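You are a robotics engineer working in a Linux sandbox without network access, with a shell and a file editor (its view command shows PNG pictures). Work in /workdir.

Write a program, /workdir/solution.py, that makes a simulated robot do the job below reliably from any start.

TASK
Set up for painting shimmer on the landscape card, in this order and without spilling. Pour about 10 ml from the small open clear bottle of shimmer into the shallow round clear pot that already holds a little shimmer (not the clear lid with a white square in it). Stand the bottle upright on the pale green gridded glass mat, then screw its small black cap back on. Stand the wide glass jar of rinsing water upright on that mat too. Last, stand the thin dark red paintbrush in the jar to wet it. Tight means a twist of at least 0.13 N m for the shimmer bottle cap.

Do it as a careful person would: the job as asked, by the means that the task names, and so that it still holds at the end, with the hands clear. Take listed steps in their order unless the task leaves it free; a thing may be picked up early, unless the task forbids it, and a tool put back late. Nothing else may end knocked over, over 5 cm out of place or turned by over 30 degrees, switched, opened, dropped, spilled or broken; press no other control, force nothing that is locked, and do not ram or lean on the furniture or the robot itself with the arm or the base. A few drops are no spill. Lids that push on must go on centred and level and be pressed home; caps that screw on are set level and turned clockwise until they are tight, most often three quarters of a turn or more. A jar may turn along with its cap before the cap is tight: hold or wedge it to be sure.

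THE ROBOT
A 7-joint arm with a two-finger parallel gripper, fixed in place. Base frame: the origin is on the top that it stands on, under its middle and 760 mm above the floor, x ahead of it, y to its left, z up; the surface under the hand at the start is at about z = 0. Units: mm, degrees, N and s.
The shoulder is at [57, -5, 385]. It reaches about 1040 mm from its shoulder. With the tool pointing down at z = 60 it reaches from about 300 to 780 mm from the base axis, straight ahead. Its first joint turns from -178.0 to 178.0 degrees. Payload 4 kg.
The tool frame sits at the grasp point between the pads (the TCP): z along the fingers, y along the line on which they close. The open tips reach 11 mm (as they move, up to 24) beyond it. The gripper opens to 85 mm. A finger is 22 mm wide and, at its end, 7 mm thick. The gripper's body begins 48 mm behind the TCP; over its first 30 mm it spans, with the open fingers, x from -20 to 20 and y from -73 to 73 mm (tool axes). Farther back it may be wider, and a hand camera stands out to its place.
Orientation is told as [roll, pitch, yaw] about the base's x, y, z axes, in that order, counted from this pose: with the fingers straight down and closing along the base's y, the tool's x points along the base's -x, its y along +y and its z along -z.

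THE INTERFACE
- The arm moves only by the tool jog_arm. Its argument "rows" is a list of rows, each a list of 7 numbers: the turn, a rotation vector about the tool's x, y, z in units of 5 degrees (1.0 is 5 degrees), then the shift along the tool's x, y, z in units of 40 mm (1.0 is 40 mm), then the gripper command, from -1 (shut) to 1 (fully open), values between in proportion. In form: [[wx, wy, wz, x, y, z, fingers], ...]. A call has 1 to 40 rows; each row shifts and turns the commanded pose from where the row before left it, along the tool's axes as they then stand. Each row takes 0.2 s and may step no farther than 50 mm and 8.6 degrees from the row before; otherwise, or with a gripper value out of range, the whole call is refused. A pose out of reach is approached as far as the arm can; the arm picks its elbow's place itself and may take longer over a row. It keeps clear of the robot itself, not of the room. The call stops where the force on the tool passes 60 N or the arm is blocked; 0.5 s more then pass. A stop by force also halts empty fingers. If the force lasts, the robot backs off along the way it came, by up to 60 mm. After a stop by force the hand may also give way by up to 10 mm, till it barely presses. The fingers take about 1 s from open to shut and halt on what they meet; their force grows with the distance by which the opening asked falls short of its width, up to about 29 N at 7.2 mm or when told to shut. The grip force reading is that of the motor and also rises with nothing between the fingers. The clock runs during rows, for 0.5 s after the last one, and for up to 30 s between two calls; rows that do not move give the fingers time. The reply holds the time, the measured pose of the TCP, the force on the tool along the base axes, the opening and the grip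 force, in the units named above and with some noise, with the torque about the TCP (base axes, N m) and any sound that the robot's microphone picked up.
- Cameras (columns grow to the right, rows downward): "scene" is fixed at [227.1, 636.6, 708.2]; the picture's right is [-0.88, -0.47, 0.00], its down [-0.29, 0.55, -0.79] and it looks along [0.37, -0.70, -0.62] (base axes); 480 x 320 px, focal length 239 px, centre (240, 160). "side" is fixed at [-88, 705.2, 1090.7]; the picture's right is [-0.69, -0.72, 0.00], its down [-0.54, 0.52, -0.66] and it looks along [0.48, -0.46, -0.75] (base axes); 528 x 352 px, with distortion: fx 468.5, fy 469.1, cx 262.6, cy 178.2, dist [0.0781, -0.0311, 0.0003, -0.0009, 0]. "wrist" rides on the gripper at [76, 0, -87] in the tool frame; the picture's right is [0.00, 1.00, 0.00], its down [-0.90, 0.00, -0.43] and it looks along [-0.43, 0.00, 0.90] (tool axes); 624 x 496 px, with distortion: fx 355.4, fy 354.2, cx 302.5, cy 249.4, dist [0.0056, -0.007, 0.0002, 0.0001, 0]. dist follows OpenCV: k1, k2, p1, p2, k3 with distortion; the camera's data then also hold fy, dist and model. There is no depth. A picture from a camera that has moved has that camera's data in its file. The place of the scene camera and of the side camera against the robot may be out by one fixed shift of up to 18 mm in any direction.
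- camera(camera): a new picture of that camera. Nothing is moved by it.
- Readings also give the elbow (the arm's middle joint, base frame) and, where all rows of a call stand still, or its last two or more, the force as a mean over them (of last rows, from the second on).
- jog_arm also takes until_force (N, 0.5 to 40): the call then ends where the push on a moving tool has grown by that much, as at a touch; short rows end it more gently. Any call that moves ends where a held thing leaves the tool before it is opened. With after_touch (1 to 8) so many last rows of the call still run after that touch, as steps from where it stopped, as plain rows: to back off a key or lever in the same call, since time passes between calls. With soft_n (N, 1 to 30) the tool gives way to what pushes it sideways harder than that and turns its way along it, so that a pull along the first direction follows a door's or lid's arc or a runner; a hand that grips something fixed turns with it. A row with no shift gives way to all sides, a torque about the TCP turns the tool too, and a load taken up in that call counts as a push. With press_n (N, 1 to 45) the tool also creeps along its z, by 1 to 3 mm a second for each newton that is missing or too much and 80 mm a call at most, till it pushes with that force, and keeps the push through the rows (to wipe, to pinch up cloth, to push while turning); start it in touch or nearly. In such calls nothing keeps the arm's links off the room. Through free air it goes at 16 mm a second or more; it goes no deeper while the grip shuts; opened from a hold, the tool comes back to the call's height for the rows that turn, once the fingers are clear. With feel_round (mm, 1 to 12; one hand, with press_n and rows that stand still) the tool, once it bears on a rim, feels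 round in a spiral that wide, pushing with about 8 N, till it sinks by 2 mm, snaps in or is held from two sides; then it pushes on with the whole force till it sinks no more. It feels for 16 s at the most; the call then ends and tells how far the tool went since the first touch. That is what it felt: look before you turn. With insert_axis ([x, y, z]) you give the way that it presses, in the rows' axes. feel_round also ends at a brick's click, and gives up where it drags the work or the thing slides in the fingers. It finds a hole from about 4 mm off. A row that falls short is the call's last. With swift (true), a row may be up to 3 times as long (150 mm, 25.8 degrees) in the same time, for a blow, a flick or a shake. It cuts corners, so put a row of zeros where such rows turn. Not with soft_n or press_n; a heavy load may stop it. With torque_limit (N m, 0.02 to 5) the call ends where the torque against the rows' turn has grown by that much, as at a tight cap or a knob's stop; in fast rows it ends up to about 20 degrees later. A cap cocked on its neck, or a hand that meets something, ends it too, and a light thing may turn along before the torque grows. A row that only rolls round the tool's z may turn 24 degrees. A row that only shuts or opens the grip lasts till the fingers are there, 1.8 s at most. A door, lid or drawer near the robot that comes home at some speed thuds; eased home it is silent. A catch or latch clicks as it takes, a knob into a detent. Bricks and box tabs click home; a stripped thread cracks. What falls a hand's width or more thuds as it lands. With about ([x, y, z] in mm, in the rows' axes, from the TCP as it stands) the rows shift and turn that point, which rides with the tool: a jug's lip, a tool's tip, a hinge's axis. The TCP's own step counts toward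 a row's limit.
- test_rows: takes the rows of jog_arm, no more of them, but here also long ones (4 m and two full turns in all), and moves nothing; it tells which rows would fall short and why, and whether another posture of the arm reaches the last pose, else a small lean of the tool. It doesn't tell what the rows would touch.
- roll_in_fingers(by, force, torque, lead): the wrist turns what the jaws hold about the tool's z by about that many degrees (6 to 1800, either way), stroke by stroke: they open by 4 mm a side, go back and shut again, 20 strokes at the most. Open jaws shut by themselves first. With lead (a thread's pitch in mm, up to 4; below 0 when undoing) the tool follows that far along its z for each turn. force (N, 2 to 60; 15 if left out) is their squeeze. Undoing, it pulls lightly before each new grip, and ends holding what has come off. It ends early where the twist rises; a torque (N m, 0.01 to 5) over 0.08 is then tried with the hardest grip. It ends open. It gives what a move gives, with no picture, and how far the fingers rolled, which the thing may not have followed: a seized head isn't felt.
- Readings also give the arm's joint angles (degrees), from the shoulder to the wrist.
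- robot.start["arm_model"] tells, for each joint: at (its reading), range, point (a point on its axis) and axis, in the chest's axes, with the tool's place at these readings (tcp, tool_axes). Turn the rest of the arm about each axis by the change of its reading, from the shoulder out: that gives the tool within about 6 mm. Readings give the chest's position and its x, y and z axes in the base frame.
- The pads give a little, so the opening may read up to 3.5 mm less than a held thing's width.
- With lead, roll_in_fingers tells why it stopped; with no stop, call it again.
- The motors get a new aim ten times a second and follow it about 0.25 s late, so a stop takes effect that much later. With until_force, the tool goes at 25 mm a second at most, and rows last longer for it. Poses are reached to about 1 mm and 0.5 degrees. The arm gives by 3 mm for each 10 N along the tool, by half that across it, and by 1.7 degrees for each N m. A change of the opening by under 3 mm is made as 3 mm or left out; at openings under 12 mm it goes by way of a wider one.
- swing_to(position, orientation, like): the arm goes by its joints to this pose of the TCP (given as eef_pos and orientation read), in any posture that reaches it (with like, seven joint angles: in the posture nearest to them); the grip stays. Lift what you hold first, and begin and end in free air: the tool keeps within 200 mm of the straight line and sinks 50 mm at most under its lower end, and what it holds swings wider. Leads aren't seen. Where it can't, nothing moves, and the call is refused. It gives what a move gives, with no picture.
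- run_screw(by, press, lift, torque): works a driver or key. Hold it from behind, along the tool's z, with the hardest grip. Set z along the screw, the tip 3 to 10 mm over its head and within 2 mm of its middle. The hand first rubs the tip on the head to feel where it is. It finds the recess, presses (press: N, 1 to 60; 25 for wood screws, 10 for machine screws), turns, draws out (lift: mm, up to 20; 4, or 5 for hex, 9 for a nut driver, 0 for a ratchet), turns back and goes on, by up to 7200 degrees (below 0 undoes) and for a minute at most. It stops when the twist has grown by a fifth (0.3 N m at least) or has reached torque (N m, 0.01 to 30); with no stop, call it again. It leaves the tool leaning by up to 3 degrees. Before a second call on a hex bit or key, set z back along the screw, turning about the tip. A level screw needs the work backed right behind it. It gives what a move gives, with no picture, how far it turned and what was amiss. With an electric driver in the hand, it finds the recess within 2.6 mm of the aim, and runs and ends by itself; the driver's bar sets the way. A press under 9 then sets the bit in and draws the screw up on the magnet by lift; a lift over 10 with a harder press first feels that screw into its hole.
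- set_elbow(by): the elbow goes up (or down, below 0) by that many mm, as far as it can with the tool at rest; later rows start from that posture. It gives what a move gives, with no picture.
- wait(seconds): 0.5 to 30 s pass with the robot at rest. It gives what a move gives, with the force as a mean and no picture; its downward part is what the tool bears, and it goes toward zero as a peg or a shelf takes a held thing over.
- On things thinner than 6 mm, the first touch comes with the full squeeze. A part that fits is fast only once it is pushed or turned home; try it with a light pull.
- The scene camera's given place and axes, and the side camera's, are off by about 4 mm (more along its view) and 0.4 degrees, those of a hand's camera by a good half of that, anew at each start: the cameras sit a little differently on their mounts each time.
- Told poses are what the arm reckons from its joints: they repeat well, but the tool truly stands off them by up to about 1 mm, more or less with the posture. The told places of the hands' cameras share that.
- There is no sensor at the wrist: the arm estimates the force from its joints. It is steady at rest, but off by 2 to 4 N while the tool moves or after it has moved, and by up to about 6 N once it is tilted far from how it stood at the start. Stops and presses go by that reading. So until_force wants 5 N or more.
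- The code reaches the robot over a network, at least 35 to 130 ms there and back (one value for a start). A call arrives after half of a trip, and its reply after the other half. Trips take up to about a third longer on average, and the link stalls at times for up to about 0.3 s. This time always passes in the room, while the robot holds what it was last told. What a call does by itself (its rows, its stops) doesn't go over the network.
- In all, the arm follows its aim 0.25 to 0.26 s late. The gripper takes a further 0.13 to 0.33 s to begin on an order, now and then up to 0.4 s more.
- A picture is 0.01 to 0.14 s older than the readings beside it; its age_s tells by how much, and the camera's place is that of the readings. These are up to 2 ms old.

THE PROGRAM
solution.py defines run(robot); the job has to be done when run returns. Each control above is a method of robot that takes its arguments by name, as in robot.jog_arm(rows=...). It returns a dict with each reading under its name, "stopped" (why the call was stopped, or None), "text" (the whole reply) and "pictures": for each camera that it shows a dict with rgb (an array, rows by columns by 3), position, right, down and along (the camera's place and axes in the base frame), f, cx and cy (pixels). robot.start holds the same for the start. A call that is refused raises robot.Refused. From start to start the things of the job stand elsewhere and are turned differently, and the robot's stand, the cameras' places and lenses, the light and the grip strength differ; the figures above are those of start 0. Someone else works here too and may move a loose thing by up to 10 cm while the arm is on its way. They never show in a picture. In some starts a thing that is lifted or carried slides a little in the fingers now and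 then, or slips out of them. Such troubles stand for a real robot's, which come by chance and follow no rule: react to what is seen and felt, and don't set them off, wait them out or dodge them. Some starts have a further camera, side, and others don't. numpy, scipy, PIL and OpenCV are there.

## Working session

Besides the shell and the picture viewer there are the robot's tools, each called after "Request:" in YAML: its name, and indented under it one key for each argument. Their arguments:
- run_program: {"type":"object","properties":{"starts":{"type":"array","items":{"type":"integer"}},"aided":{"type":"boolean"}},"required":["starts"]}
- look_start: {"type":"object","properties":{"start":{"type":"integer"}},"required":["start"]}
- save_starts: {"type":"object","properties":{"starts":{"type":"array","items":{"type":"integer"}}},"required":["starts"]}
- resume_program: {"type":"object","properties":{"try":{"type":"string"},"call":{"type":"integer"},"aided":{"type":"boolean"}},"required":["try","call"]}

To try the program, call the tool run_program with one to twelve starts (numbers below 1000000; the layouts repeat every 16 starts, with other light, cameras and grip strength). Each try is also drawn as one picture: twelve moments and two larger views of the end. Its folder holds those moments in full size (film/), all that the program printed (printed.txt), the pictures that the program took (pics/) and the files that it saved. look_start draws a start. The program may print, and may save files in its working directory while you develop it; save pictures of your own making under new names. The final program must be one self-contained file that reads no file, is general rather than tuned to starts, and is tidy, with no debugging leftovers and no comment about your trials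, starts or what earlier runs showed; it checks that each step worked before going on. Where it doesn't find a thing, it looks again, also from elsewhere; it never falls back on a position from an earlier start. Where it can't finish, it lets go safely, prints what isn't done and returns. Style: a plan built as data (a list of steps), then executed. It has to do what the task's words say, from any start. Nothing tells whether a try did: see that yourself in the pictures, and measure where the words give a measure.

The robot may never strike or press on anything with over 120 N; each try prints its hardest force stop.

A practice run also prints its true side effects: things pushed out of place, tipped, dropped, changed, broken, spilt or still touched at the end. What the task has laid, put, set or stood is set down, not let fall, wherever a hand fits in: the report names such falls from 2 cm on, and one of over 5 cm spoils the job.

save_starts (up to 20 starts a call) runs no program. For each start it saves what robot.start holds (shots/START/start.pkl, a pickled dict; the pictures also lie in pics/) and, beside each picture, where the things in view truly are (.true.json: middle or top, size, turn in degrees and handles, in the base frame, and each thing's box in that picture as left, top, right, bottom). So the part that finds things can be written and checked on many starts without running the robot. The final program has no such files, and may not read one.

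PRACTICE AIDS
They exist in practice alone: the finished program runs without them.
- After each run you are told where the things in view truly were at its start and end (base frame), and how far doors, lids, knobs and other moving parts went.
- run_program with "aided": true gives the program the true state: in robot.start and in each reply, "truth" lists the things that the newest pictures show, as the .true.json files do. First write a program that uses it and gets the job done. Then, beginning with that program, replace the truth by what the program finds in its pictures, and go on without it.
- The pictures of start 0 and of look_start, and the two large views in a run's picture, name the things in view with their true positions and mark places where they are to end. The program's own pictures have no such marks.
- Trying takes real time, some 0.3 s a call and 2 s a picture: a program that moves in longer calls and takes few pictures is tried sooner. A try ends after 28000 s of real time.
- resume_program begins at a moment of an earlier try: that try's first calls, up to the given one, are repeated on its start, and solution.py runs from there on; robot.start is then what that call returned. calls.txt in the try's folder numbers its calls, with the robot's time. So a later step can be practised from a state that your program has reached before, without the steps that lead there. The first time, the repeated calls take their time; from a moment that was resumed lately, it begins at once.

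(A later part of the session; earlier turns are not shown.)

```bash
cd /workdir && ls && wc -l src/*.py && cat src/a_geometry.py
```

```text
__pycache__
aided.py
build.py
cam0.py
data.py
dev.py
edit.py
exp1.py
exp2.py
fake.py
kin0.py
lib0.py
mont.py
notes.sh
old
pics
runs
shots
solution.py
src
start0
t_body.py
t_bring.py
t_bundle.py
t_cal.py
t_cap.py
t_cap2.py
t_capu.py
t_capv.py
t_chk.py
t_col.py
t_comp.py
t_crops.py
t_crops2.py
t_desk.py
t_dose.py
t_err.py
t_false.py
t_hand.py
t_hold.py
t_hold2.py
t_hold3.py
t_jar.py
t_jar2.py
t_jarfail.py
t_lamp.py
t_lev.py
t_lev2.py
t_lev3.py
t_lev4.py
t_lev5.py
t_lev6.py
t_levv.py
t_map.py
t_mount.py
t_mz.py
t_mz2.py
t_neck.py
t_plan.py
t_plate.py
t_res.py
t_res2.py
t_rz.py
t_slides.py
t_spot.py
t_swing.py
t_swing2.py
t_turn.py
t_ver.py
t_x.py
t_yaw.py
tmp
truthlib.py
   11 src/0_head.py
  348 src/a_geometry.py
  190 src/b_shots.py
  142 src/c_desk.py
  103 src/d_pilot.py
  243 src/e_spot.py
  349 src/f_job.py
  334 src/g_steps.py
 1720 total
# ---------------------------------------------------------------- geometry

UP = np.array([0.0, 0.0, 1.0])
FINGERS_DOWN = np.diag([-1.0, 1.0, -1.0])


class Trouble(Exception):
    """A step cannot be finished."""


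class Setback(Trouble):
    """Something went amiss that a fresh attempt at the step may mend."""


def unit(v):
    return v / np.linalg.norm(v, axis=-1, keepdims=True)


def turn(vector):
    """Rotation matrix of a rotation vector in degrees."""
    return Rotation.from_rotvec(vector, degrees=True).as_matrix()


def along(heading):
    """Level unit vector(s) of a heading in degrees."""
    a = np.radians(heading)
    return np.stack([np.cos(a), np.sin(a), np.zeros_like(a)], -1)


def heading_of(v):
    return np.degrees(np.arctan2(v[1], v[0]))


def wrap(angle):
    return (angle + 180.0) % 360.0 - 180.0


def at_height(point, z):
    return np.array([point[0], point[1], z], float)


def apart(a, b):
    """Level distance between points."""
    return np.linalg.norm(np.asarray(a)[..., :2] - np.asarray(b)[..., :2], axis=-1)


def frame(origin, axes=np.eye(3)):
    pose = np.eye(4)
    pose[:3, :3], pose[:3, 3] = axes, origin
    return pose


def shifted(pose, shift):
    return frame(pose[:3, 3] + shift, pose[:3, :3])


def backed(pose, distance):
    """The pose drawn back along the fingers."""
    return shifted(pose, -distance * pose[:3, 2])


def raised(pose, z):
    """The pose lifted to at least this height."""
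    return shifted(pose, max(0.0, z - pose[2, 3]) * UP)


def placed(pose, points):
    return np.asarray(points) @ pose[:3, :3].T + pose[:3, 3]


def hand_pose(point, heading, lean=0.0):
    """Fingers lean from straight down towards the heading; the camera is on the heading's side."""
    ahead, a = along(heading), np.radians(lean)
    z = ahead * np.sin(a) - UP * np.cos(a)
    x = ahead * np.cos(a) + UP * np.sin(a)
    return frame(point, np.column_stack([x, np.cross(z, x), z]))


def change(start, stop):
    """The shift, and the rotation vector in degrees, from one pose to another."""
    spin = Rotation.from_matrix(stop[:3, :3] @ start[:3, :3].T).as_rotvec(degrees=True)
    return np.array([stop[:3, 3] - start[:3, 3], spin])


def between(start, stop, parts):
    """The pose(s) so far along from one pose to another."""
    shift, spin = change(start, stop)
    parts = np.asarray(parts)[..., None]
    poses = np.zeros(parts.shape[:-1] + (4, 4)) + np.eye(4)
    poses[..., :3, :3], poses[..., :3, 3] = turn(parts * spin) @ start[:3, :3], start[:3, 3] + parts * shift
    return poses


def route(start, stops, step=40.0, swivel=8.0):
    """Evenly spaced poses from start (left out) through the stops."""
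    legs = []
    for begin, end in zip([start, *stops], stops):
        distance, angle = np.linalg.norm(change(begin, end), axis=1)
        count = max(1, int(np.ceil(max(distance / step, angle / swivel))))
        legs.append(between(begin, end, np.arange(1, count + 1) / count))
    return np.concatenate(legs)


def fingertip(gap):
    """How far the tips reach beyond the TCP at this opening."""
    return float(np.interp(gap, [0, 20, 37, 60, 72, 85], [24, 24, 22.5, 19, 16, 11]))


def hand_boxes(gap):
    """The hand as boxes (x, y and z ranges) in the tool frame; the first four are the fingers."""
    tip, half = fingertip(gap), gap / 2
    boxes = [[(-11, 11), sorted((s * half, s * (half + 13))), (tip - 38, tip)] for s in (-1, 1)]
    boxes += [[(-16, 16), sorted((s * half, s * (half + 31))), (tip - 62, tip - 38)] for s in (-1, 1)]
    wide = 61 + 0.15 * gap
    return np.array(boxes + [
        [(-20, 20), (-wide, wide), (-100, -48)],
        [(-36, 36), (-36, 36), (-320, -100)],
        [(-57, -33), (-17, 17), (-123, -85)],
        [(36, 98), (-15, 15), (-125, -84)],
        [(35, 81), (-48, 48), (-169, -139)],
    ], float)


@functools.lru_cache(maxsize=None)
def hand_points(gap):
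    """Points on the surface of the hand, in the tool frame."""
    points = []
    for box in hand_boxes(gap):
        spacing = 7 if box[2, 1] > -80 else 16
        ticks = [np.linspace(lo, hi, int((hi - lo) // spacing) + 2) for lo, hi in box]
        grid = np.stack(np.meshgrid(*ticks), -1).reshape(-1, 3)
        points.append(grid[((grid == box[:, 0]) | (grid == box[:, 1])).any(1)])
    return np.concatenate(points)


# ---------------------------------------------------------------- the arm

JOINT_STIFFNESS, LINK_RADIUS, CEILING = 1e6, 55.0, 510.0
MAST_BEARING = 112.0


class Chain:
    """Kinematics for many postures at once. Like the arm, it follows a path with the least joint motion."""

    def __init__(self, start):
        model = start["arm_model"]
        chest = frame(start["chest position"], np.array(start["chest axes"]).T)
        self.zero = np.array(model["at"])
        self.limits = np.array(model["range"])
        self.limits[0, 1] = MAST_BEARING
        self.points = placed(chest, model["point"])
        self.axes = unit(np.array(model["axis"]) @ chest[:3, :3].T)
        self.tool = chest @ frame(model["tcp"], np.array(model["tool_axes"]).T)
        self.foot = at_height(self.points[0], 0.0)
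        self.lane = None

    def headroom(self, points):
        """Room above these points. Off the lane that leads from the robot to its work, a lamp may hang low."""
        if self.lane is None:
            return np.full(points.shape[:-1], np.inf)
        nearest = self.foot + np.clip((points - self.foot) @ self.lane / (self.lane @ self.lane), 0, 1)[..., None] * self.lane
        return CEILING + 2 * np.maximum(380 - apart(points, nearest), 0) - points[..., 2]

    def forward(self, q):
        """Tool axes, TCP, and each joint's point and axis."""
        angles = np.radians(q - self.zero)
        spin, shift = np.tile(np.eye(3), (len(q), 1, 1)), np.zeros((len(q), 3))
        points, axes = [], []
        for point, axis, a in zip(self.points, self.axes, angles.T[:, :, None, None]):
            points.append(spin @ point + shift)
            axes.append(spin @ axis)
            cross = np.cross(np.eye(3), axis)
            spin = spin @ (np.eye(3) + np.sin(a) * cross + (1 - np.cos(a)) * (cross @ cross))
            shift = points[-1] - spin @ point
        return spin @ self.tool[:3, :3], spin @ self.tool[:3, 3] + shift, np.stack(points, 1), np.stack(axes, 1)

    def step(self, q, goal):
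        """One Newton step towards the goal: new postures, the miss before it in mm, and the joints' points."""
        spin, tcp, points, axes = self.forward(q)
        twist = Rotation.from_matrix(goal[:3, :3] @ spin.transpose(0, 2, 1)).as_rotvec()
        error = np.hstack([goal[:3, 3] - tcp, 300 * twist])
        jac = np.concatenate([np.cross(axes, tcp[:, None] - points), 300 * axes], 2)
        move = jac @ np.linalg.solve(jac.transpose(0, 2, 1) @ jac + 25 * np.eye(6), error[..., None])
        move = np.degrees(move[..., 0])
        move *= np.minimum(1, 30 / (np.abs(move).max(1, keepdims=True) + 1e-9))
        return q + move, np.linalg.norm(error, axis=1), points

    def give(self, q):
        """The shift and the rotation vector (degrees) by which the tool yields to a newton from below."""
        _, tcp, points, axes = self.forward(q[None])
        levers = np.cross(axes[0], tcp[0] - points[0])
        angles = levers[:, 2] / JOINT_STIFFNESS
        return np.array([angles @ levers, np.degrees(angles @ axes[0])])

    def room(self, q, points):
        """Degrees to spare before a joint's end, the robot's mast, a singular posture, or a forearm too low or high."""
        ends = (np.minimum(q - self.limits[:, 0], self.limits[:, 1] - q) * [1, 1, 1, 2.5, 1, 1, 1]).min(1)
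        bearing = heading_of((points[:, 5] - self.foot).T)
        mast = np.minimum(MAST_BEARING - bearing, q[:, 1] - np.interp(q[:, 0], [60, 88], [2, 11]))
        forearm = np.linspace(points[:, 3], points[:, 5], 4)
        height = np.minimum(points[:, 3, 2] - 230, self.headroom(forearm).min(0) - LINK_RADIUS + 30)
        return np.min([ends, mast, np.abs(q[:, 5]) - 12, q[:, 3] - 10, height / 4], 0)

    def postures(self, pose):
        """Postures that reach the pose, with the elbow swung to either side and the wrist either way round."""
        bearing = heading_of(pose[:3, 3] - self.foot)
        q = np.array([[bearing + 0.42 * swing, 35 + 0.3 * abs(swing), swing, 85, 0, 60, 0]
                      for swing in np.arange(-105.0, 106.0, 15.0)])
        spin, _, _, axes = self.forward(q)
        forearm, want = -axes[:, 4], pose[:3, 2]
        hinge = np.cross(forearm, want)
        q[:, 4] += np.degrees(np.arctan2((np.cross(axes[:, 5], hinge) * axes[:, 4]).sum(1), (axes[:, 5] * hinge).sum(1)))
        q[:, 5] = np.degrees(np.arccos(np.clip(forearm @ want, -1, 1)))
        spin, _, _, axes = self.forward(q)
        have, want = spin[:, :, 0], pose[:3, 0]
        q[:, 6] += np.degrees(np.arctan2((np.cross(have, want) * axes[:, 6]).sum(1), have @ want))
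        for _ in range(14):
            q, miss, _ = self.step(q, pose)
        q = q[miss < 1]
        return wrap(np.vstack([q, q * [1, 1, 1, 1, 1, -1, 1] + [0, 0, 0, 0, 180, 0, 180]]))

    def follow(self, q, path, need=0.0):
        """Where each posture ends up along the path, and the least room that it has on the way."""
        q, room = np.array(q, float), np.full(len(q), np.inf)
        for goal in path:
            live = room > need
            if not live.any():
                break
            near, _, _ = self.step(q[live], goal)
            near, miss, points = self.step(near, goal)
            smooth = (miss < 15) & (np.abs(near - q[live]).max(1) < 30)
            room[live] = np.minimum(room[live], np.where(smooth, self.room(near, points), -90))
            q[live] = near
        return q, room


class Arm:
    """The robot's controls, in terms of tool poses in the base frame. Rows count from `aim`, the commanded pose."""

    def __init__(self, robot):
        self.robot = robot
        self.reading = robot.start
        self.chain = Chain(robot.start)
        self.opening = robot.start["finger_gap"]
        self.aim, self.bearing_down = self.pose, 0.0

    @property
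    def pose(self):
        axes = Rotation.from_euler("xyz", self.reading["orientation"], degrees=True).as_matrix()
        return frame(self.reading["eef_pos"], axes @ FINGERS_DOWN)

    @property
    def joints(self):
        return np.array(self.reading["joint angles"])

    @property
    def gap(self):
        return self.reading["finger_gap"]

    @property
    def fingers(self):
        return float(np.clip(self.opening / 42.5 - 1, -1, 1))

    def rows(self, path):
        rows, last = [], self.aim
        for pose in path:
            shift, spin = change(last, pose) @ last[:3, :3]
            rows.append([*(spin / 5).tolist(), *(shift / 40).tolist(), self.fingers])
            last = pose
        return rows

    def manages(self, stops):
        """Whether the robot itself reckons that it gets through these poses."""
        return "fall short" not in self.robot.test_rows(rows=self.rows(route(self.aim, stops, 200, 45)))["text"]

    def jog(self, path, **options):
        """Runs a path; gives the reason if it was stopped."""
        for first in range(0, len(path), 40):
            part = path[first:first + 40]
            self.reading = self.robot.jog_arm(rows=self.rows(part), **options)
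            arrived = not self.reading["stopped"] and self.off(part[-1])[0] < 4 and self.off(part[-1])[1] < 3
            self.aim = between(part[-1], self.pose, 0.25) if arrived else self.pose
            if not arrived:
                break
        return self.reading["stopped"]

    def off(self, pose):
        """Distance and angle from the tool to a pose."""
        return np.linalg.norm(change(self.pose, pose), axis=1)

    def move(self, *stops, step=40.0, swivel=8.0):
        """Moves through free air and checks that the tool arrived."""
        stopped = self.jog(route(self.aim, stops, step, swivel))
        distance, angle = self.off(stops[-1])
        if stopped or distance > 6 or angle > 4:
            raise Setback(f"the arm did not get through ({stopped or 'out of reach'})")

    def feel(self, pose, beyond, step=3.0):
        """Goes slowly down to a pose where a touch is due, and at most this far beyond; tells whether it met something.

        The force reading wavers, so an early touch counts only if a firmer push gets no farther.
        """
        end = shifted(pose, -beyond * UP)
        while self.jog(route(self.aim, [end], step), until_force=6):
            height = self.pose[2, 3]
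            if height > pose[2, 3] + 2.5:
                self.jog(route(self.aim, [end], 1.5), until_force=10)
            if self.pose[2, 3] > height - 2:
                return True
        return False

    def press(self, force, twist=0.0, rate=6.0):
        """Bears down with a force, making up for the arm's sideways give, and then twists clockwise."""
        shift, spin = (self.bearing_down - force) * self.chain.give(self.joints) * [1, 1, 0] @ self.pose[:3, :3]
        fingers, strokes = self.fingers, int(np.ceil(twist / rate))
        rows = 2 * [[*(spin / 10).tolist(), *(shift / 80).tolist(), fingers]] + 4 * [[0, 0, 0, 0, 0, 0, fingers]]
        rows += strokes * [[0, 0, twist / max(strokes, 1) / 5, 0, 0, 0, fingers]]
        self.reading = self.robot.jog_arm(rows=rows, press_n=force)
        self.aim, self.bearing_down = self.pose, force

    def ease(self):
        """Takes the weight off after a press."""
        self.press(1)
        self.bearing_down = 0.0

    def wind_up(self):
        """Turns the hand anticlockwise as far as the wrist allows."""
        spare = self.chain.limits[6, 1] - 8 - self.joints[6]
        self.move(*(self.aim @ frame(np.zeros(3), turn(-spare * part * UP)) for part in (1 / 3, 2 / 3, 1)))

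    def swing(self, pose, posture):
        """Changes to another posture; tells whether the robot found a way."""
        angles = Rotation.from_matrix(pose[:3, :3] @ FINGERS_DOWN).as_euler("xyz", degrees=True)
        try:
            self.reading = self.robot.swing_to(position=pose[:3, 3].tolist(), orientation=angles.tolist(),
                                               like=posture.tolist())
        except self.robot.Refused:
            return False
        arrived = not self.reading["stopped"] and self.off(pose)[0] < 4
        self.aim = between(pose, self.pose, 0.5) if arrived else self.pose
        return arrived

    def grip(self, opening):
        self.opening = opening
        self.jog([self.aim])

    def wait(self, seconds):
        self.reading = self.robot.wait(seconds=seconds)
```

```bash
cd /workdir && cat src/d_pilot.py
```

```text
# ---------------------------------------------------------------- getting about

CRUISE = 170.0
WRIST_TO_TCP = 310.0
ROOM, MARGIN = 8.0, 4.0


class Pilot:
    """Takes the hand from place to place, changing the arm's posture in free air where that is needed."""

    def __init__(self, arm, things):
        self.arm, self.chain, self.things = arm, arm.chain, things
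        self.desk, self.refused = None, []

    @property
    def bearing(self):
        return heading_of(self.arm.pose[:3, 3] - self.chain.foot if self.chain.lane is None else self.chain.lane)

    def clearance(self, poses, gap, without=None, load=None):
        """How near the hand, with the points of a load, comes to anything at each of these poses."""
        points = hand_points(round(gap)) if load is None else np.vstack([hand_points(round(gap)), load])
        poses = np.asarray(poses)
        points = points @ poses[:, :3, :3].transpose(0, 2, 1) + poses[:, None, :3, 3]
        headroom = np.minimum(self.chain.headroom(points[:, ::9]).min(1), 40.0)
        if self.desk is None:
            return headroom
        others = [thing for thing in self.things if thing is not without and thing.foot is not None]
        return np.minimum(headroom, self.desk.clearance(points, others))

    def passable(self, path, gap, need, without=None, load=None):
        """Whether a path keeps this clearance, or gains it as it leaves a tight start."""
        clearance, places = self.clearance(path, gap, without, load), np.asarray(path)[:, :3, 3]
        gained = clearance[0] - CELL + np.linalg.norm(places - places[0], axis=1) / 8
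        return bool((clearance >= np.minimum(need, gained)).all())

    def hub(self, pose):
        """The same attitude with the wrist drawn in and up, where the hand can swing freely."""
        out, reach = along(self.bearing), WRIST_TO_TCP * pose[:3, 2]
        wrist = self.chain.foot + (380 + 0.8 * max(0.0, -reach @ out)) * out + 560 * UP
        return frame(wrist + reach, pose[:3, :3])

    def over(self, pose):
        """A pose at cruising height from which to come down to this one, drawn back if a wall is near."""
        choices = [raised(backed(pose, back), CRUISE) for back in (0, 40, 80)]
        return next((high for high in choices if self.clearance([high], 85) > 2 * MARGIN), pose)

    def way(self, goal, rate=None, direct=False):
        """A way to the goal as its stops and the postures, the best first, of which to take one first; or None.

        `rate` tells how much room postures at the goal have for what is to follow.
        """
        def rated(q, start, stops):
            path = route(start, stops)
            q, room = self.chain.follow(q, path, ROOM)
            live = room > ROOM
            if not live.any() or not self.passable([start, *path], 85, MARGIN):
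                return np.zeros(len(q))
            if rate:
                room[live] = np.minimum(room[live], rate(q[live]))
            return room

        here, hub = self.arm.pose, self.hub(goal)
        stops = [self.over(here), self.over(goal), goal]
        if rated(self.arm.joints[None], here, stops)[0] > ROOM and self.arm.manages(stops):
            return stops, []
        if direct:
            return None
        postures = self.chain.postures(hub)
        room = rated(postures, hub, stops[1:])
        merit = np.minimum(room, 25) - np.abs(postures - self.arm.joints).max(1) / 60 - np.abs(postures[:, 2]) / 25
        postures = [postures[k] for k in np.argsort(-merit)
                    if room[k] > ROOM and all(np.abs(postures[k] - other).max() > 20 for other in self.refused)]
        return (stops[1:], postures) if postures else None

    def take(self, way):
        stops, postures = way
        if postures:
            self.change_posture(stops, postures)
        self.arm.move(*stops)

    def change_posture(self, stops, postures):
        """Draws the hand in and swings to a posture that suits the stops, by way of a plain one if need be."""
        arm, hub = self.arm, self.hub(stops[-1])
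        arm.jog(route(arm.aim, [self.over(arm.pose), self.hub(arm.pose)]))
        plain = self.hub(hand_pose(np.zeros(3), self.bearing))
        detours = sorted(self.chain.postures(plain), key=lambda q: abs(q[2]))[:2]
        for detour in [None, *detours]:
            if detour is None or arm.swing(plain, detour):
                if any(arm.swing(hub, posture) and arm.manages(stops) for posture in postures[:8]):
                    return
        self.refused += postures[:8]
        raise Setback("the arm found no way to change its posture")

    def visit(self, goals, direct=False):
        """Goes to the first of these poses that can be reached, by preference without a change of posture."""
        goals = [goal for goal in goals if self.clearance([goal], 85) > 3 * MARGIN]
        for plain in (True,) if direct else (True, False):
            for goal in goals:
                way = self.way(goal, direct=plain)
                if way:
                    self.take(way)
                    return True
        return False
```

```bash
cd /workdir && cat src/f_job.py
```

```text
# ---------------------------------------------------------------- handling

STANDOFF = 85.0
LIFTS, LEAST_LIFT, SAG = (14.0, 36.0, 55.0, 90.0, 130.0), 20.0, 16.0
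STRAY = 130.0


def side_grips(thing, base, height, leans, short=0.0):
    """Leaning grips round an upright thing, from the robot's side first; a lean below 0 has the camera underneath.

    A grip is a heading and a pose in the thing's frame.
    """
    outward = heading_of(thing.foot - base)
    choices = sorted(itertools.product(range(-120, 121, 10), enumerate(leans)), key=lambda c: abs(c[0]) + 25 * c[1][0])
    return [(outward + swing, backed(hand_pose(height * UP, 180.0 * (lean < 0), lean), short))
            for swing, (_, lean) in choices]


def cap_grips(cap, base):
    """Grips from above; the last ones lean inwards, for a cap close to the robot."""
    outward, point = heading_of(cap.foot - base), (fingertip(2 * cap.radius) + 2.5) * UP
    return ([(outward + swing, hand_pose(point, 0.0)) for swing in (0, 180, 60, -60, 120, -120)]
            + [(outward + swing, hand_pose(point + 0.12 * abs(lean) * UP, 0.0, lean))
               for swing, lean in ((180, 8), (0, -8), (180, 15), (0, -15))])


def brush_grips(brush, base):
    """Grips from above on the handle; the last ones lean inwards, for a brush close to the robot."""
    sideways = along(heading_of(brush.foot - base) + 90 - brush.heading)
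    return [(brush.heading, frame([reach - brush.length / 2, 0, 0], turn(lean * sideways))
             @ hand_pose((fingertip(20) - brush.radius + 3) * UP, 0.0))
            for lean in (0, 5, 9) for reach in (118, 130, 108)]


class Bench:
    """The robot at the desk: it looks for things, takes them up and sets them down.

    A goal is a list of poses that a held thing is to go through. `grasp` is the held thing's pose in the tool frame.
    """

    def __init__(self, robot):
        self.robot, self.arm = robot, Arm(robot)
        self.bottle = Round("shimmer bottle", BOTTLE_RADIUS, BOTTLE_HEIGHT, BOTTLE, ((51.5, BOTTLE_RADIUS), (61.5, 9.2)))
        self.cap = Round("cap", 13.0, 14.0, CAP)
        self.pot = Round("shimmer pot", 33.0, 19.0, POT)
        self.jar = Round("rinsing jar", 35.0, 74.0, JAR)
        self.brush = Brush("red paintbrush", 2.5, 178.0)
        self.handle = Round("space that the brush's handle takes up over the jar", 95.0, 150.0)
        self.things = [self.bottle, self.cap, self.pot, self.jar, self.brush]
        self.pilot = Pilot(self.arm, [*self.things, self.handle])
        self.mount, self.desk, self.missed = np.eye(4), None, []
        self.held, self.grasp, self.opening = None, None, 85.0

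    # Looking

    def shoot(self):
        shot = Shot(self.robot.camera(camera="wrist")["pictures"]["wrist"], self.arm.pose, self.arm.gap)
        shot.camera = shot.told @ self.mount
        return shot

    def views(self, sights):
        """Pictures along those of the lines of sight (target, azimuth, slant, distance) that the hand can take."""
        return [self.shoot() for sight in sights if self.pilot.visit(viewing_poses(*sight))]

    def sweep(self, mat, offset=0.0):
        """Pictures of the mat and of the desk all round it."""
        bearing = self.pilot.bearing + offset
        over = [(mat.centre, bearing + swing, slant, distance)
                for swing, slant, distance in ((-110, 20, 400), (0, 15, 300), (110, 20, 400))]
        around = [(mat.centre + 380 * along(azimuth), azimuth, 28, 480) for azimuth in bearing + np.arange(135, -181, -45)]
        return self.views(over + [sight for sight in around if apart(sight[0], self.arm.chain.foot) > 200])

    def survey(self):
        """Finds the mat and the things of the job, and maps what else stands on the desk."""
        base = self.arm.chain.foot
        pictures = self.robot.start["pictures"]
        shots = [Shot(picture) for name, picture in pictures.items() if name != "wrist"]
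        if "wrist" in pictures and self.arm.reading is self.robot.start:
            shots.append(Shot(pictures["wrist"], self.arm.pose, self.arm.gap))
        mat = find_mat(shots, base, 900) or find_mat(
            self.views([(base + 520 * along(bearing), bearing, 15, 520) for bearing in (0, 35, 70, -35)]), base, 900)
        if mat:
            self.arm.chain.lane = at_height(mat.centre - base, 0.0)
            shots = self.sweep(mat)
            self.mount = camera_mount(shots)
            for shot in shots:
                shot.camera = shot.told @ self.mount
            mat = find_mat(shots, mat.centre, 400)
        if not mat:
            raise Setback("the mat is not in sight")
        self.desk = Desk(shots, mat, base)
        for thing in self.things:
            self.spot(thing, shots, mat.centre, 600)
        self.chart(shots)
        self.pilot.desk = self.desk

    def chart(self, shots):
        things = [thing for thing in self.things if thing.foot is not None]
        for shot in shots:
            self.desk.add(shot, things)
        self.desk.carve(things)

    def spot(self, thing, shots, around, reach):
        """Tells whether pictures show a thing within reach of a point, and notes where."""
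        if isinstance(thing, Round):
            found = find_round(shots, thing.looks, self.desk, around, reach)
            if found is not None:
                thing.foot = found
        else:
            found = find_brush(shots, self.desk, around, reach, self.desk.mat.floor(around) + thing.radius)
            if found is not None:
                thing.foot, thing.heading = at_height(found[0], self.desk.mat.floor(found[0])), found[1]
        return found is not None

    def close_views(self, thing, distances=(250, 330)):
        """Two slanting pictures of a tall thing, or a steep one of a low thing, from where the arm gets to easily."""
        target, mat = thing.foot + thing.radius * UP, self.desk.mat
        inward = heading_of(thing.foot - mat.centre) if mat.inside(thing.foot) < -20 else self.pilot.bearing
        shots, taken = [], []
        for direct, distance in ((True, distances[0]), *((False, distance) for distance in distances)):
            for swing in (-50, 50, -25, 25, 0, -90, 90):
                if len(shots) <= thing.tall and all(abs(swing - other) > 40 for other in taken):
                    if self.pilot.visit(viewing_poses(target, inward + swing, 38 if thing.tall else 18, distance), direct):
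                        shots.append(self.shoot())
                        taken.append(swing)
        return shots

    def searches(self, thing):
        """Ever wider searches, each as its pictures and the circle that they cover."""
        if thing.foot is not None:
            last, bearing = thing.foot, heading_of(thing.foot - self.desk.base)
            for swings, distance in (((-70, 70), 330), ((-130, 0, 130), 400)):
                yield self.views([(last, bearing + swing, 22, distance) for swing in swings]), last, 2 * STRAY
        for offset in (22, -11):
            yield self.sweep(self.desk.mat, offset), self.desk.mat.centre, 600

    def find(self, thing):
        """Looks closely at a thing, unless that has just been done; searches for it if it is not where it was."""
        searches = self.searches(thing)
        for _ in range(8):
            if thing.shots is None and thing.foot is not None:
                last, shots = thing.foot, self.close_views(thing)
                if self.spot(thing, shots, last, 30):
                    thing.shots = shots
                    if self.desk.mat.inside(thing.foot) < 0:
                        self.chart(shots)
                elif self.spot(thing, shots, last, STRAY):
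                    continue
            if thing.shots is not None:
                return
            if not any(self.spot(thing, *search) for search in searches):
                break
        raise Trouble(f"the {thing.name} is not in sight")

    def miss(self, thing, guess):
        """Breaks off to look for a thing afresh. One that was missed in this very place before is just hard to see there."""
        if not any(other is thing and apart(thing.foot, place) < 3 for other, place in self.missed):
            self.missed.append((thing, thing.foot))
            thing.foot, thing.shots = guess, None
            raise Setback(f"the {thing.name} is not to be seen in its place")

    # Taking hold

    def errands(self, thing, start, grasp, goals, lifts=LIFTS):
        """Ways to carry a thing to each goal that is clear, the lowest first. A tall thing gets room to sag in the fingers.

        A way is two lists of tool poses: from the lift to above the goal, and those of the goal and a retreat.
        """
        shell, gap, sag = thing.shell(), 2 * thing.radius, SAG * thing.tall
        load = placed(grasp, np.vstack([shell, shell[shell[:, 2] == 0] - sag * UP]))
        lowest = min(placed(start @ grasp, shell), key=lambda point: point[2])
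        grounded = shifted(start, (self.desk.mat.floor(lowest) - lowest[2]) * UP)
        first = raised(start, grounded[2, 3] + max(LIFTS[0] + sag, LEAST_LIFT))

        def passable(*stops):
            return self.pilot.passable([first, *route(stops[0], stops, 20)], gap, 2.5 * MARGIN, thing, load)

        def via(corner, above, short):
            """From a corner on to `short` of the goal, and only there up to its height."""
            near = shifted(above, short * along(heading_of(corner[:3, 3] - above[:3, 3])))
            return [corner, shifted(near, (corner[2, 3] - near[2, 3]) * UP), near, above]

        goals = ([pose @ np.linalg.inv(grasp) for pose in goal] for goal in goals)
        goals = [goal for goal in goals if self.pilot.clearance(route(goal[0], goal), gap, thing).min() >= MARGIN][:12]
        for lift in lifts if goals else ():
            lifted = shifted(grounded, max(lift + sag, LEAST_LIFT) * UP)
            corners = [lifted] + [shifted(lifted, far * along(h)) for far in (80, 160) for h in range(0, 360, 30)]
            knee = lifted if passable(first, lifted) else first
            corners = [corner for corner in corners if passable(first, knee, corner)]
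            for goal in goals:
                above = raised(goal[0], lifted[2, 3])
                corners.sort(key=lambda c: 1.05 * apart(c[:3, 3], start[:3, 3]) + apart(c[:3, 3], above[:3, 3]))
                ways = (via(corner, above, short) for corner in corners for short in (0, 70, 140))
                way = passable(above) and next((way for way in ways if passable(way[1]) and passable(*way)), None)
                if way:
                    yield [knee, *way], [*goal, backed(goal[-1], STANDOFF / 2)]

    def plan_grip(self, thing, grips, opening, goals):
        """The first grip that serves a goal, by preference with room round it and a low carry; and the way to it."""
        chain = self.arm.chain
        for need, lifts in ((3 * MARGIN, LIFTS[:1]), (MARGIN, LIFTS[:1]), (MARGIN, LIFTS[1:]), (0.0, LIFTS)):
            for thing.heading, grip in grips:
                hand = thing.pose @ grip
                approach = route(backed(hand, STANDOFF), [hand], 12)
                if self.pilot.clearance(approach, opening, thing).min() < need or not len(chain.postures(hand)):
                    continue
                errands = itertools.islice(self.errands(thing, hand, np.linalg.inv(grip), goals(), lifts), 12)
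                paths = [np.concatenate([approach[3::3], route(hand, way + goal)]) for way, goal in errands]
                way = paths and self.pilot.way(backed(hand, STANDOFF),
                                               lambda q: np.max([chain.follow(q, path, ROOM)[1] for path in paths], 0))
                if way:
                    return grip, way
        raise Trouble(f"there is no safe grip on the {thing.name}")

    def reach_for(self, thing, grips, opening, goals):
        """Brings the open fingers round a thing, with a last look on the way."""
        self.find(thing)
        grip, way = self.plan_grip(thing, grips(thing, self.desk.base), opening, goals)
        self.pilot.take(way)
        thing.shots, heading = None, thing.heading
        if not self.spot(thing, [self.shoot()], thing.foot, 8):
            self.miss(thing, thing.foot)
        if abs(wrap(thing.heading - heading)) > 10:
            raise Setback(f"the {thing.name} has been turned")
        self.opening, hand = opening, thing.pose @ grip
        self.arm.grip(opening)
        self.arm.move(backed(hand, 25))
        if self.arm.jog(route(self.arm.aim, [hand], 5), until_force=10):
            raise Setback(f"the fingers met something at the {thing.name}")

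    def shut_on(self, thing):
        self.arm.grip(0)
        self.held, self.grasp = thing, np.linalg.inv(self.arm.pose) @ thing.pose
        self.grasp[1, 3] = 0.0
        self.check_hold()

    @property
    def holding(self):
        return self.held is not None and -3.5 < self.arm.gap - 2 * self.held.radius < 2 and self.arm.reading["grip_force"] > 4

    def check_hold(self):
        if not self.holding:
            raise Setback(f"the {self.held.name} is not in the fingers")

    # Carrying and setting down

    def tool_for(self, pose):
        """The tool pose that puts the held thing at this pose."""
        return pose @ np.linalg.inv(self.grasp)

    def carry(self, goals):
        """Carries the held thing to above the start of a goal that the arm can work through; gives that goal."""
        start, best = self.arm.pose, (-5.0, None, None)
        for count, (way, goal) in enumerate(self.errands(self.held, start, self.grasp, goals)):
            room = self.arm.chain.follow(self.arm.joints[None], route(start, way + goal), -5)[1][0]
            if room > best[0] and self.arm.manages(way + goal):
                best = room, way, goal
            if best[0] > 1.5 * ROOM - count:
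                break
        _, way, goal = best
        if way is None:
            raise Setback(f"there is no safe way for the {self.held.name}")
        self.arm.move(way[0], step=6)
        self.check_hold()
        self.arm.move(*way[1:], step=12, swivel=4)
        self.check_hold()
        return [pose @ self.grasp for pose in goal[:-1]]

    def bring(self, goals, target):
        """Carries the held thing to the start of a goal, and makes sure from there that its target has stayed put."""
        goal, last, looks = self.carry(goals()), target.foot, target.looks
        self.arm.move(self.tool_for(goal[0]), step=8)
        shot = self.shoot()
        shot.hide(placed(self.arm.pose @ self.grasp, self.held.shell(1)))
        _, match = fit_edges([shot], looks.edges, frame(last), np.eye(3)[:2], 3)
        self.note("bring", target.name, match)
        seen = None if match > 0.85 else find_round([shot], looks, self.desk, last, STRAY if match < looks.least else 20)
        if seen is not None and apart(seen, last) > 6:
            self.miss(target, seen)
        elif match < 0.8 * looks.least:
            self.miss(target, last)
        return goal

    def places(self, thing, near, nearness):
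        """Free spots on the mat for a round thing, the best first; `nearness` weighs a short way against room."""
        desk = self.desk
        cells = desk.grid[desk.inside > thing.radius + 10] + MAT_TOP * UP
        busy = ndimage.binary_closing(ndimage.binary_opening(desk.covered & (desk.inside > 0), disc(2)), disc(4))
        others = [other for other in self.things if other is not thing and other.foot is not None]
        slack = np.min([desk.lookup(CELL * ndimage.distance_transform_edt(~busy), cells),
                        *(other.distance(cells) - 6 for other in others)], 0) - thing.radius
        merit = np.minimum(slack, 30) + np.minimum(desk.mat.inside(cells) - thing.radius, 25) - nearness * apart(cells, near)
        merit -= np.maximum(np.abs(apart(cells, desk.base) - 500) - 100, 0) / 4
        for other in others:
            if other is not self.pot:
                merit -= np.maximum(thing.radius + 105 - apart(cells, other.foot), 0)
        merit[slack < 4] = -np.inf
        for _ in range(5):
            if np.isfinite(merit.max()):
                best = cells[merit.argmax()]
                merit[apart(cells, best) < 50] = -np.inf
                yield best

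    def stands(self, thing, near, nearness=0.04):
        """Goals that stand a thing on the mat, turning it as little as will do."""
        for place in self.places(thing, near, nearness):
            for swing in (0, 40, -40, 90, -90):
                pose = frame(place, turn((thing.heading + swing) * UP))
                yield [shifted(pose, 15 * UP), pose]

    def set_down(self, goals):
        """Carries the held thing to a goal, lowers it until it touches, and lets go."""
        thing, pose = self.held, self.carry(goals)[-1]
        if not self.arm.feel(self.tool_for(pose), 14):
            raise Setback(f"the {thing.name} did not meet the surface")
        self.check_hold()
        self.let_go()

    def let_go(self):
        """Opens the fingers and draws them back, noting where to look for what they held."""
        if self.held is not None:
            place = (self.arm.pose @ self.grasp)[:3, 3]
            self.held.foot, self.held = at_height(place, self.desk.mat.floor(place)), None
        self.arm.grip(self.opening)
        self.arm.jog(route(self.arm.aim, [backed(self.arm.pose, STANDOFF)], 15))
        self.arm.grip(85)
        self.opening = 85.0

    def rests(self, thing):
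        """Goals for getting rid of the held thing: back in its place or, for a tall thing, on the mat if that is nearer."""
        goals, here = [[shifted(thing.pose, 15 * UP), thing.pose]], self.arm.pose @ self.grasp
        if thing.tall:
            thing.heading = heading_of(here[:3, 0])
            goals += self.stands(thing, here[:3, 3], 0.6)
        return sorted(goals, key=lambda goal: apart(goal[-1][:3, 3], here[:3, 3]))

    def recover(self):
        """Gets the hand empty and clear after a setback, setting down what it still holds."""
        self.arm.wait(1)
        self.arm.aim = self.arm.pose
        if self.holding:
            self.arm.jog(route(self.arm.aim, [shifted(self.arm.aim, 6 * UP)], 3))
            try:
                return self.set_down(self.rests(self.held))
            except Setback:
                if self.holding:
                    self.arm.feel(shifted(self.arm.pose, -self.arm.pose[2, 3] * UP), 0)
        if self.arm.pose[2, 3] < CRUISE - 20 or self.arm.opening < 85:
            self.let_go()
```

```bash
cd /workdir && cat src/g_steps.py
```

```text
# ---------------------------------------------------------------- the job

DOSE, SHORTFALL, SETTLING = 10.0, 1.5, 10.0
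LEVEL_PER_ML = 1000 / (np.pi * BORE ** 2)
CAP_BORE, CAP_SEAT, THREAD_SINK, CAP_GRIP = 9.7, 66.0, 3.0, 25.5
HOOK_TILT, HOOK_DEPTH = 22.0, 2.3
CAP_PRESS, GIVE = 45.0, 10.0


def tilt_for(level):
    """The tilt at which the bottle keeps back shimmer up to this level."""
    return float(np.interp(level, [8.0, 16.0, 22.5, 28.6, 33.3, 52.0], [98.5, 91.2, 86.8, 82.7, 79.5, 68.2]))


def pouring_pose(bottle, pot, heading, tilt):
    """The bottle tilted towards a heading, just clear of the pot: upright it is beside it, and then its lip comes over it."""
    pose = frame(pot.foot - np.interp(tilt, [0, 55], [78, 6]) * along(heading), turn(heading * UP) @ turn([0, tilt, 0]))
    pose = pose @ frame([-bottle.radius_at(bottle.height), 0, -bottle.height])
    shell = placed(pose, bottle.shell())
    beside = np.interp(tilt, [0, 55], [16, 4])
    under = pot.foot[2] + np.interp(apart(shell, pot.foot) - pot.radius, [8, 20], [pot.height, beside])
    return shifted(pose, (np.max(under - shell[:, 2]) + 11) * UP)


def hooked(rim, tilt, side, z):
    """The cap over the bottle's rim, tipped about one edge of its mouth; `side` and `z` shift that edge."""
    return rim @ frame([0, CAP_BORE + side, z], turn([-tilt, 0, 0])) @ frame([0, -CAP_BORE, 0])


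def brush_pose(brush, jar, heading, lean, tip):
    """The brush with its bristles at `tip` (ahead, up) from the jar's foot, leaning towards the heading."""
    pose = frame(jar.foot + tip[0] * along(heading) + tip[1] * UP, turn(heading * UP) @ turn([0, lean - 90, 0]))
    return pose @ frame([brush.length / 2, 0, 0])


class Job(Bench):
    """The steps of the task, and the checks that tell whether each is done."""

    def __init__(self, robot):
        super().__init__(robot)
        self.level = self.level_wanted = self.level_aimed = None
        self.poured = self.cap_seated = self.cap_tight = False
        self.regrips = 0

    def surveyed(self):
        return self.pilot.desk is not None

    def on_mat(self, thing):
        self.find(thing)
        return self.desk.mat.inside(thing.foot) > thing.radius

    # The shimmer

    def dose_poured(self):
        """Reads the level in the bottle, and tells whether it has gone down by the dose since it was first read.

        After a pour that fell short, the next one aims a little lower.
        """
        self.find(self.bottle)
        self.level = liquid_level(self.bottle.shots, self.bottle.foot)
        if self.level is None:
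            self.level = liquid_level(self.close_views(self.bottle, (200, 290)), self.bottle.foot)
        if self.level is None:
            raise Trouble("the level of the shimmer cannot be seen")
        if self.level_wanted is None:
            self.level_wanted = self.level_aimed = self.level - DOSE * LEVEL_PER_ML
        if self.poured:
            self.level_aimed -= 0.6 * min(self.level - self.level_wanted, 2.5)
            self.poured = False
        self.note("level", self.level, "poured", DOSE - (self.level - self.level_wanted) / LEVEL_PER_ML)
        return self.level - self.level_wanted < SHORTFALL * LEVEL_PER_ML

    def pours(self):
        outward, last = heading_of(self.pot.foot - self.desk.base), tilt_for(self.level_aimed) + 3
        for heading in sorted(outward + np.arange(-150, 151, 30), key=lambda h: abs(wrap(h - self.bottle.heading))):
            yield [pouring_pose(self.bottle, self.pot, heading, tilt) for tilt in (0, 30, 55, 70, last)]

    def take_bottle(self, goals):
        self.reach_for(self.bottle, functools.partial(side_grips, height=25, leans=(55, 45, 63), short=5), 65, goals)
        self.shut_on(self.bottle)

    def pour(self):
        """Tilts the bottle to where it keeps back just what is to stay in it, lets it run, and stands it down again."""
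        bottle, pot, arm = self.bottle, self.pot, self.arm
        self.find(pot)
        self.take_bottle(self.pours)
        gripped = self.shoot()
        heading = heading_of(self.bring(self.pours, pot)[0][:3, 0])

        def tilt_to(last, swivel):
            now = np.degrees(np.arccos(min(1.0, (arm.pose @ self.grasp)[2, 2])))
            tilts = np.linspace(now, last, int(abs(last - now) / swivel) + 2)[1:]
            arm.move(*(self.tool_for(pouring_pose(bottle, pot, heading, tilt)) for tilt in tilts))
            self.check_hold()

        def check_grip(doubt):
            if neck_moved(gripped, self.shoot(), self.grasp) > doubt + 0.02 * self.regrips:
                self.regrips += 1
                raise Setback("the bottle has slid in the fingers")
            self.note("neck", DEBUG[-1])

        check_grip(0.02)
        try:
            tilt_to(50.0, 3.5)
            check_grip(0.1)
            tilt_to(tilt_for(self.level) - 6, 3.5)
            tilt_to(tilt_for(self.level_aimed), 0.6)
            self.note("tilt", tilt_for(self.level_aimed), np.degrees(np.arccos((arm.pose @ self.grasp)[2, 2])))
            arm.wait(SETTLING)
            self.poured = True
        finally:
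            if self.holding:
                tilt_to(0.0, 3.5)
        self.check_hold()
        bottle.heading = heading
        self.set_down(self.stands(bottle, pot.foot))

    def bottle_on_mat(self):
        return self.on_mat(self.bottle)

    def stand_bottle(self):
        self.take_bottle(lambda: self.stands(self.bottle, self.bottle.foot))
        self.set_down(self.stands(self.bottle, self.bottle.foot))

    # The cap

    def cap_places(self):
        for swing in (0, 60, -60, 120, -120, 180):
            rim = frame(self.bottle.foot + self.bottle.height * UP, turn((self.cap.heading + swing) * UP))
            yield [rim @ frame([-28, 0, 16]), hooked(rim, 0, 0, 16), hooked(rim, HOOK_TILT, 0, 16)]

    def seat_cap(self):
        """Lowers the cap over the neck. If it lands on the rim, hooks one side of it over the neck and levels it there."""
        bottle, cap, arm = self.bottle, self.cap, self.arm
        self.find(bottle)
        self.reach_for(cap, cap_grips, 50, self.cap_places)
        self.shut_on(cap)
        level = self.bring(self.cap_places, bottle)[0][:3, :3]
        bottle.shots = None

        def tool(ahead, *hook):
            return self.tool_for(hooked(frame(bottle.foot + bottle.height * UP, level) @ frame([ahead, 0, 0]), *hook))

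        try:
            arm.move(tool(0, 0, 0, 14), step=6)
            arm.feel(tool(0, 0, 0, 0), 22, 1.5)
            for ahead in (0, 2.2, -2.2, 0, 4, -4, None):
                if self.cap_went_over():
                    cap.foot, self.held, self.cap_seated = (arm.pose @ self.grasp)[:3, 3], None, True
                    return arm.grip(45)
                if ahead is None:
                    raise Setback("the cap did not go over the neck")
                arm.jog(route(arm.aim, [raised(arm.aim, tool(ahead, 0, 0, 7)[2, 3]), tool(ahead, HOOK_TILT, 3, 3)], 6, 4))
                hook = [tool(ahead, tilt, side, -HOOK_DEPTH) for tilt, side in ((HOOK_TILT, 3), (HOOK_TILT, -2), (0, -2))]
                arm.jog(route(arm.aim, hook, 1.5, 3))
                arm.feel(tool(ahead / 2, 0, 0, 0), 22, 1.5)
        except Setback:
            arm.jog(route(arm.aim, [shifted(arm.aim, 24 * UP)], 6))
            raise

    def cap_went_over(self):
        """Whether the held cap rests over the neck rather than on the rim; corrects the grasp to suit.

        The cap may have slid in the fingers, upwards most easily, so the height felt is weighed against its picture.
        """
        self.check_hold()
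        shot, felt, guesses = self.shoot(), self.arm.pose @ self.grasp, []
        for height in (CAP_SEAT, self.bottle.height):
            rise = self.bottle.foot[2] + height - felt[2, 3]
            slide = cap_slide(shot, shifted(felt, rise * UP))
            guesses.append((np.hypot(slide / 1.5, max(rise / 5, -rise / 1.5)), height, slide, rise))
        self.note("cap", (felt[:3, 3] - self.bottle.foot).round(1), np.round(guesses, 1).tolist())
        _, height, slide, rise = min(guesses)
        self.grasp = self.grasp @ frame([slide, 0, rise])
        return height == CAP_SEAT

    def screw_cap(self):
        """Runs the cap down its thread, while bearing on the bottle so that it stays still, and then tightens it."""
        bottle, cap, arm = self.bottle, self.cap, self.arm
        bottle.shots, self.opening = None, 45.0
        for strokes in (2, 1):
            arm.grip(45)
            height = bottle.foot[2] + CAP_SEAT + CAP_GRIP
            arm.move(hand_pose(at_height(cap.foot, height), heading_of(arm.aim[:3, 0])), step=15)
            arm.wind_up()
            shot, heading = self.shoot(), heading_of(arm.aim[:3, 0])
            self.note("cap off", cap_slide(shot, frame(cap.foot, turn(heading * UP))))
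            cap.foot = cap.foot + np.clip(cap_slide(shot, frame(cap.foot, turn(heading * UP))), -3, 3) * along(heading)
            arm.move(hand_pose(at_height(cap.foot, arm.aim[2, 3]), heading))
            arm.grip(0)
            if not -3.5 < arm.gap - 2 * cap.radius < 1:
                raise Setback("the cap does not sit level on the bottle")
            for _ in range(strokes):
                arm.press(12, 150)
            arm.ease()
            cap.foot = at_height(arm.pose[:3, 3], bottle.foot[2] + CAP_SEAT - THREAD_SINK)
        arm.grip(45)
        arm.move(shifted(arm.aim, 22 * UP), step=10)
        arm.wind_up()
        tight = self.tighten_cap()
        self.let_go()
        if not tight:
            raise Setback("the cap is not tight yet")
        bottle.foot, cap.foot = at_height(cap.foot, bottle.foot[2]), None
        bottle.height, self.cap_tight = CAP_SEAT - THREAD_SINK + cap.height, True

    def tighten_cap(self):
        """Twists the cap's top under the fingertips, pressing so hard that the mat holds the bottle until it is tight.

        Tells whether it came to that: the cap is down, and the bottle gives way to the twist.
        """
        arm, turned, top = self.arm, 0.0, self.cap.foot[2] + self.cap.height + fingertip(0)
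        arm.grip(0)
        touched = arm.feel(shifted(arm.aim, (top - arm.aim[2, 3]) * UP), 9)
        self.note("cap top", arm.pose[2, 3] - self.bottle.foot[2], arm.gap)
        if touched and abs(arm.pose[2, 3] - top) < 2.2:
            arm.press(20)
            arm.press(CAP_PRESS)
            arm.press(CAP_PRESS, 40, 4)
            shots = [self.shoot()]
            while turned < GIVE and len(shots) < 4:
                arm.press(CAP_PRESS, 40, 4)
                shots.append(self.shoot())
                turned += label_turn(*shots[-2:], at_height(arm.pose[:3, 3], self.bottle.foot[2]))
                self.note("turned", turned, arm.gap)
            arm.press(20)
            arm.ease()
        arm.jog(route(arm.aim, [backed(arm.aim, 10)], 5))
        return turned >= GIVE

    def cap_on_neck(self):
        return self.cap_seated

    def bottle_closed(self):
        if self.cap_tight and not self.on_mat(self.bottle):
            raise Trouble("the bottle has left the mat")
        return self.cap_tight

    # The jar and the brush

    def jar_on_mat(self):
        return self.on_mat(self.jar)

    def stand_jar(self):
        jar = self.jar
        grips = functools.partial(side_grips, height=53, leans=(35, 20, -20, 48, -35, 60))
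        self.reach_for(jar, grips, 85, lambda: self.stands(jar, jar.foot))
        self.shut_on(jar)
        self.set_down(self.stands(jar, jar.foot))

    def dip(self, heading):
        """Level short of the jar, upright over it, down into it, and leaning on its rim."""
        return [brush_pose(self.brush, self.jar, heading, lean, tip)
                for lean, tip in ((90, (-178, 96)), (14, (-8, 104)), (14, (-8, 30)), (27, (-8, 7)))]

    def dips(self):
        outward = heading_of(self.jar.foot - self.desk.base)
        return [self.dip(outward + swing) for swing in (0, 30, -30, 60, -60, 90, -90, 120, -120)]

    def wet_brush(self):
        brush, jar, arm = self.brush, self.jar, self.arm
        self.find(brush)
        self.handle.foot = None
        self.find(jar)
        self.reach_for(brush, brush_grips, 22, self.dips)
        arm.feel(shifted(arm.aim, -3 * UP), 4)
        arm.jog(2 * [shifted(arm.pose, -1.2 * UP)])
        self.shut_on(brush)
        _, upright, lowered, leaning = map(self.tool_for, self.dip(heading_of(self.bring(self.dips, jar)[0][:3, 0])))
        arm.move(upright, step=12, swivel=5)
        self.check_hold()
        try:
            arm.move(lowered, step=10)
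            arm.move(leaning, step=4, swivel=2)
        except Setback:
            arm.jog(route(arm.aim, [lowered, upright], 10, 4))
            raise
        arm.grip(22)
        self.opening, self.handle.foot = 30.0, jar.foot
        self.let_go()

    def brush_in_jar(self):
        """Looks for the handle over the jar's rim, from farther off than usual so as to keep clear of it."""
        if self.handle.foot is None:
            return False
        shots = self.close_views(self.jar, (330, 400))
        return self.spot(self.jar, shots, self.jar.foot, 30) and leans_in_jar(shots, self.desk, self.jar.foot)

    def note(self, *a):
        pass


ATTEMPTS = 7

PLAN = [
    ("look over the desk", Job.survey, Job.surveyed),
    ("pour about 10 ml of shimmer into the pot", Job.pour, Job.dose_poured),
    ("stand the bottle on the mat", Job.stand_bottle, Job.bottle_on_mat),
    ("set the cap on the bottle", Job.seat_cap, Job.cap_on_neck),
    ("screw the cap tight", Job.screw_cap, Job.bottle_closed),
    ("stand the jar on the mat", Job.stand_jar, Job.jar_on_mat),
    ("stand the brush in the jar", Job.wet_brush, Job.brush_in_jar),
]


def perform(job, action, done):
    """Carries out a step until its check passes, freeing the hand after each setback."""
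    for attempt in range(ATTEMPTS + 1):
        try:
            if done(job):
                return
            if attempt < ATTEMPTS:
                action(job)
        except Setback as setback:
            print(f"Setback: {setback}.")
            with contextlib.suppress(Setback):
                job.recover()
    raise Trouble(f"it did not work in {ATTEMPTS} attempts")


def run(robot):
    job = Job(robot)
    for number, (name, action, done) in enumerate(PLAN):
        try:
            perform(job, action, done)
        except Exception as trouble:
                job.recover()
            print(f"Could not {name}: {trouble}.")
            print("Not done:", "; ".join(step[0] for step in PLAN[number:]))
            return
        print(f"Done: {name}.")
```

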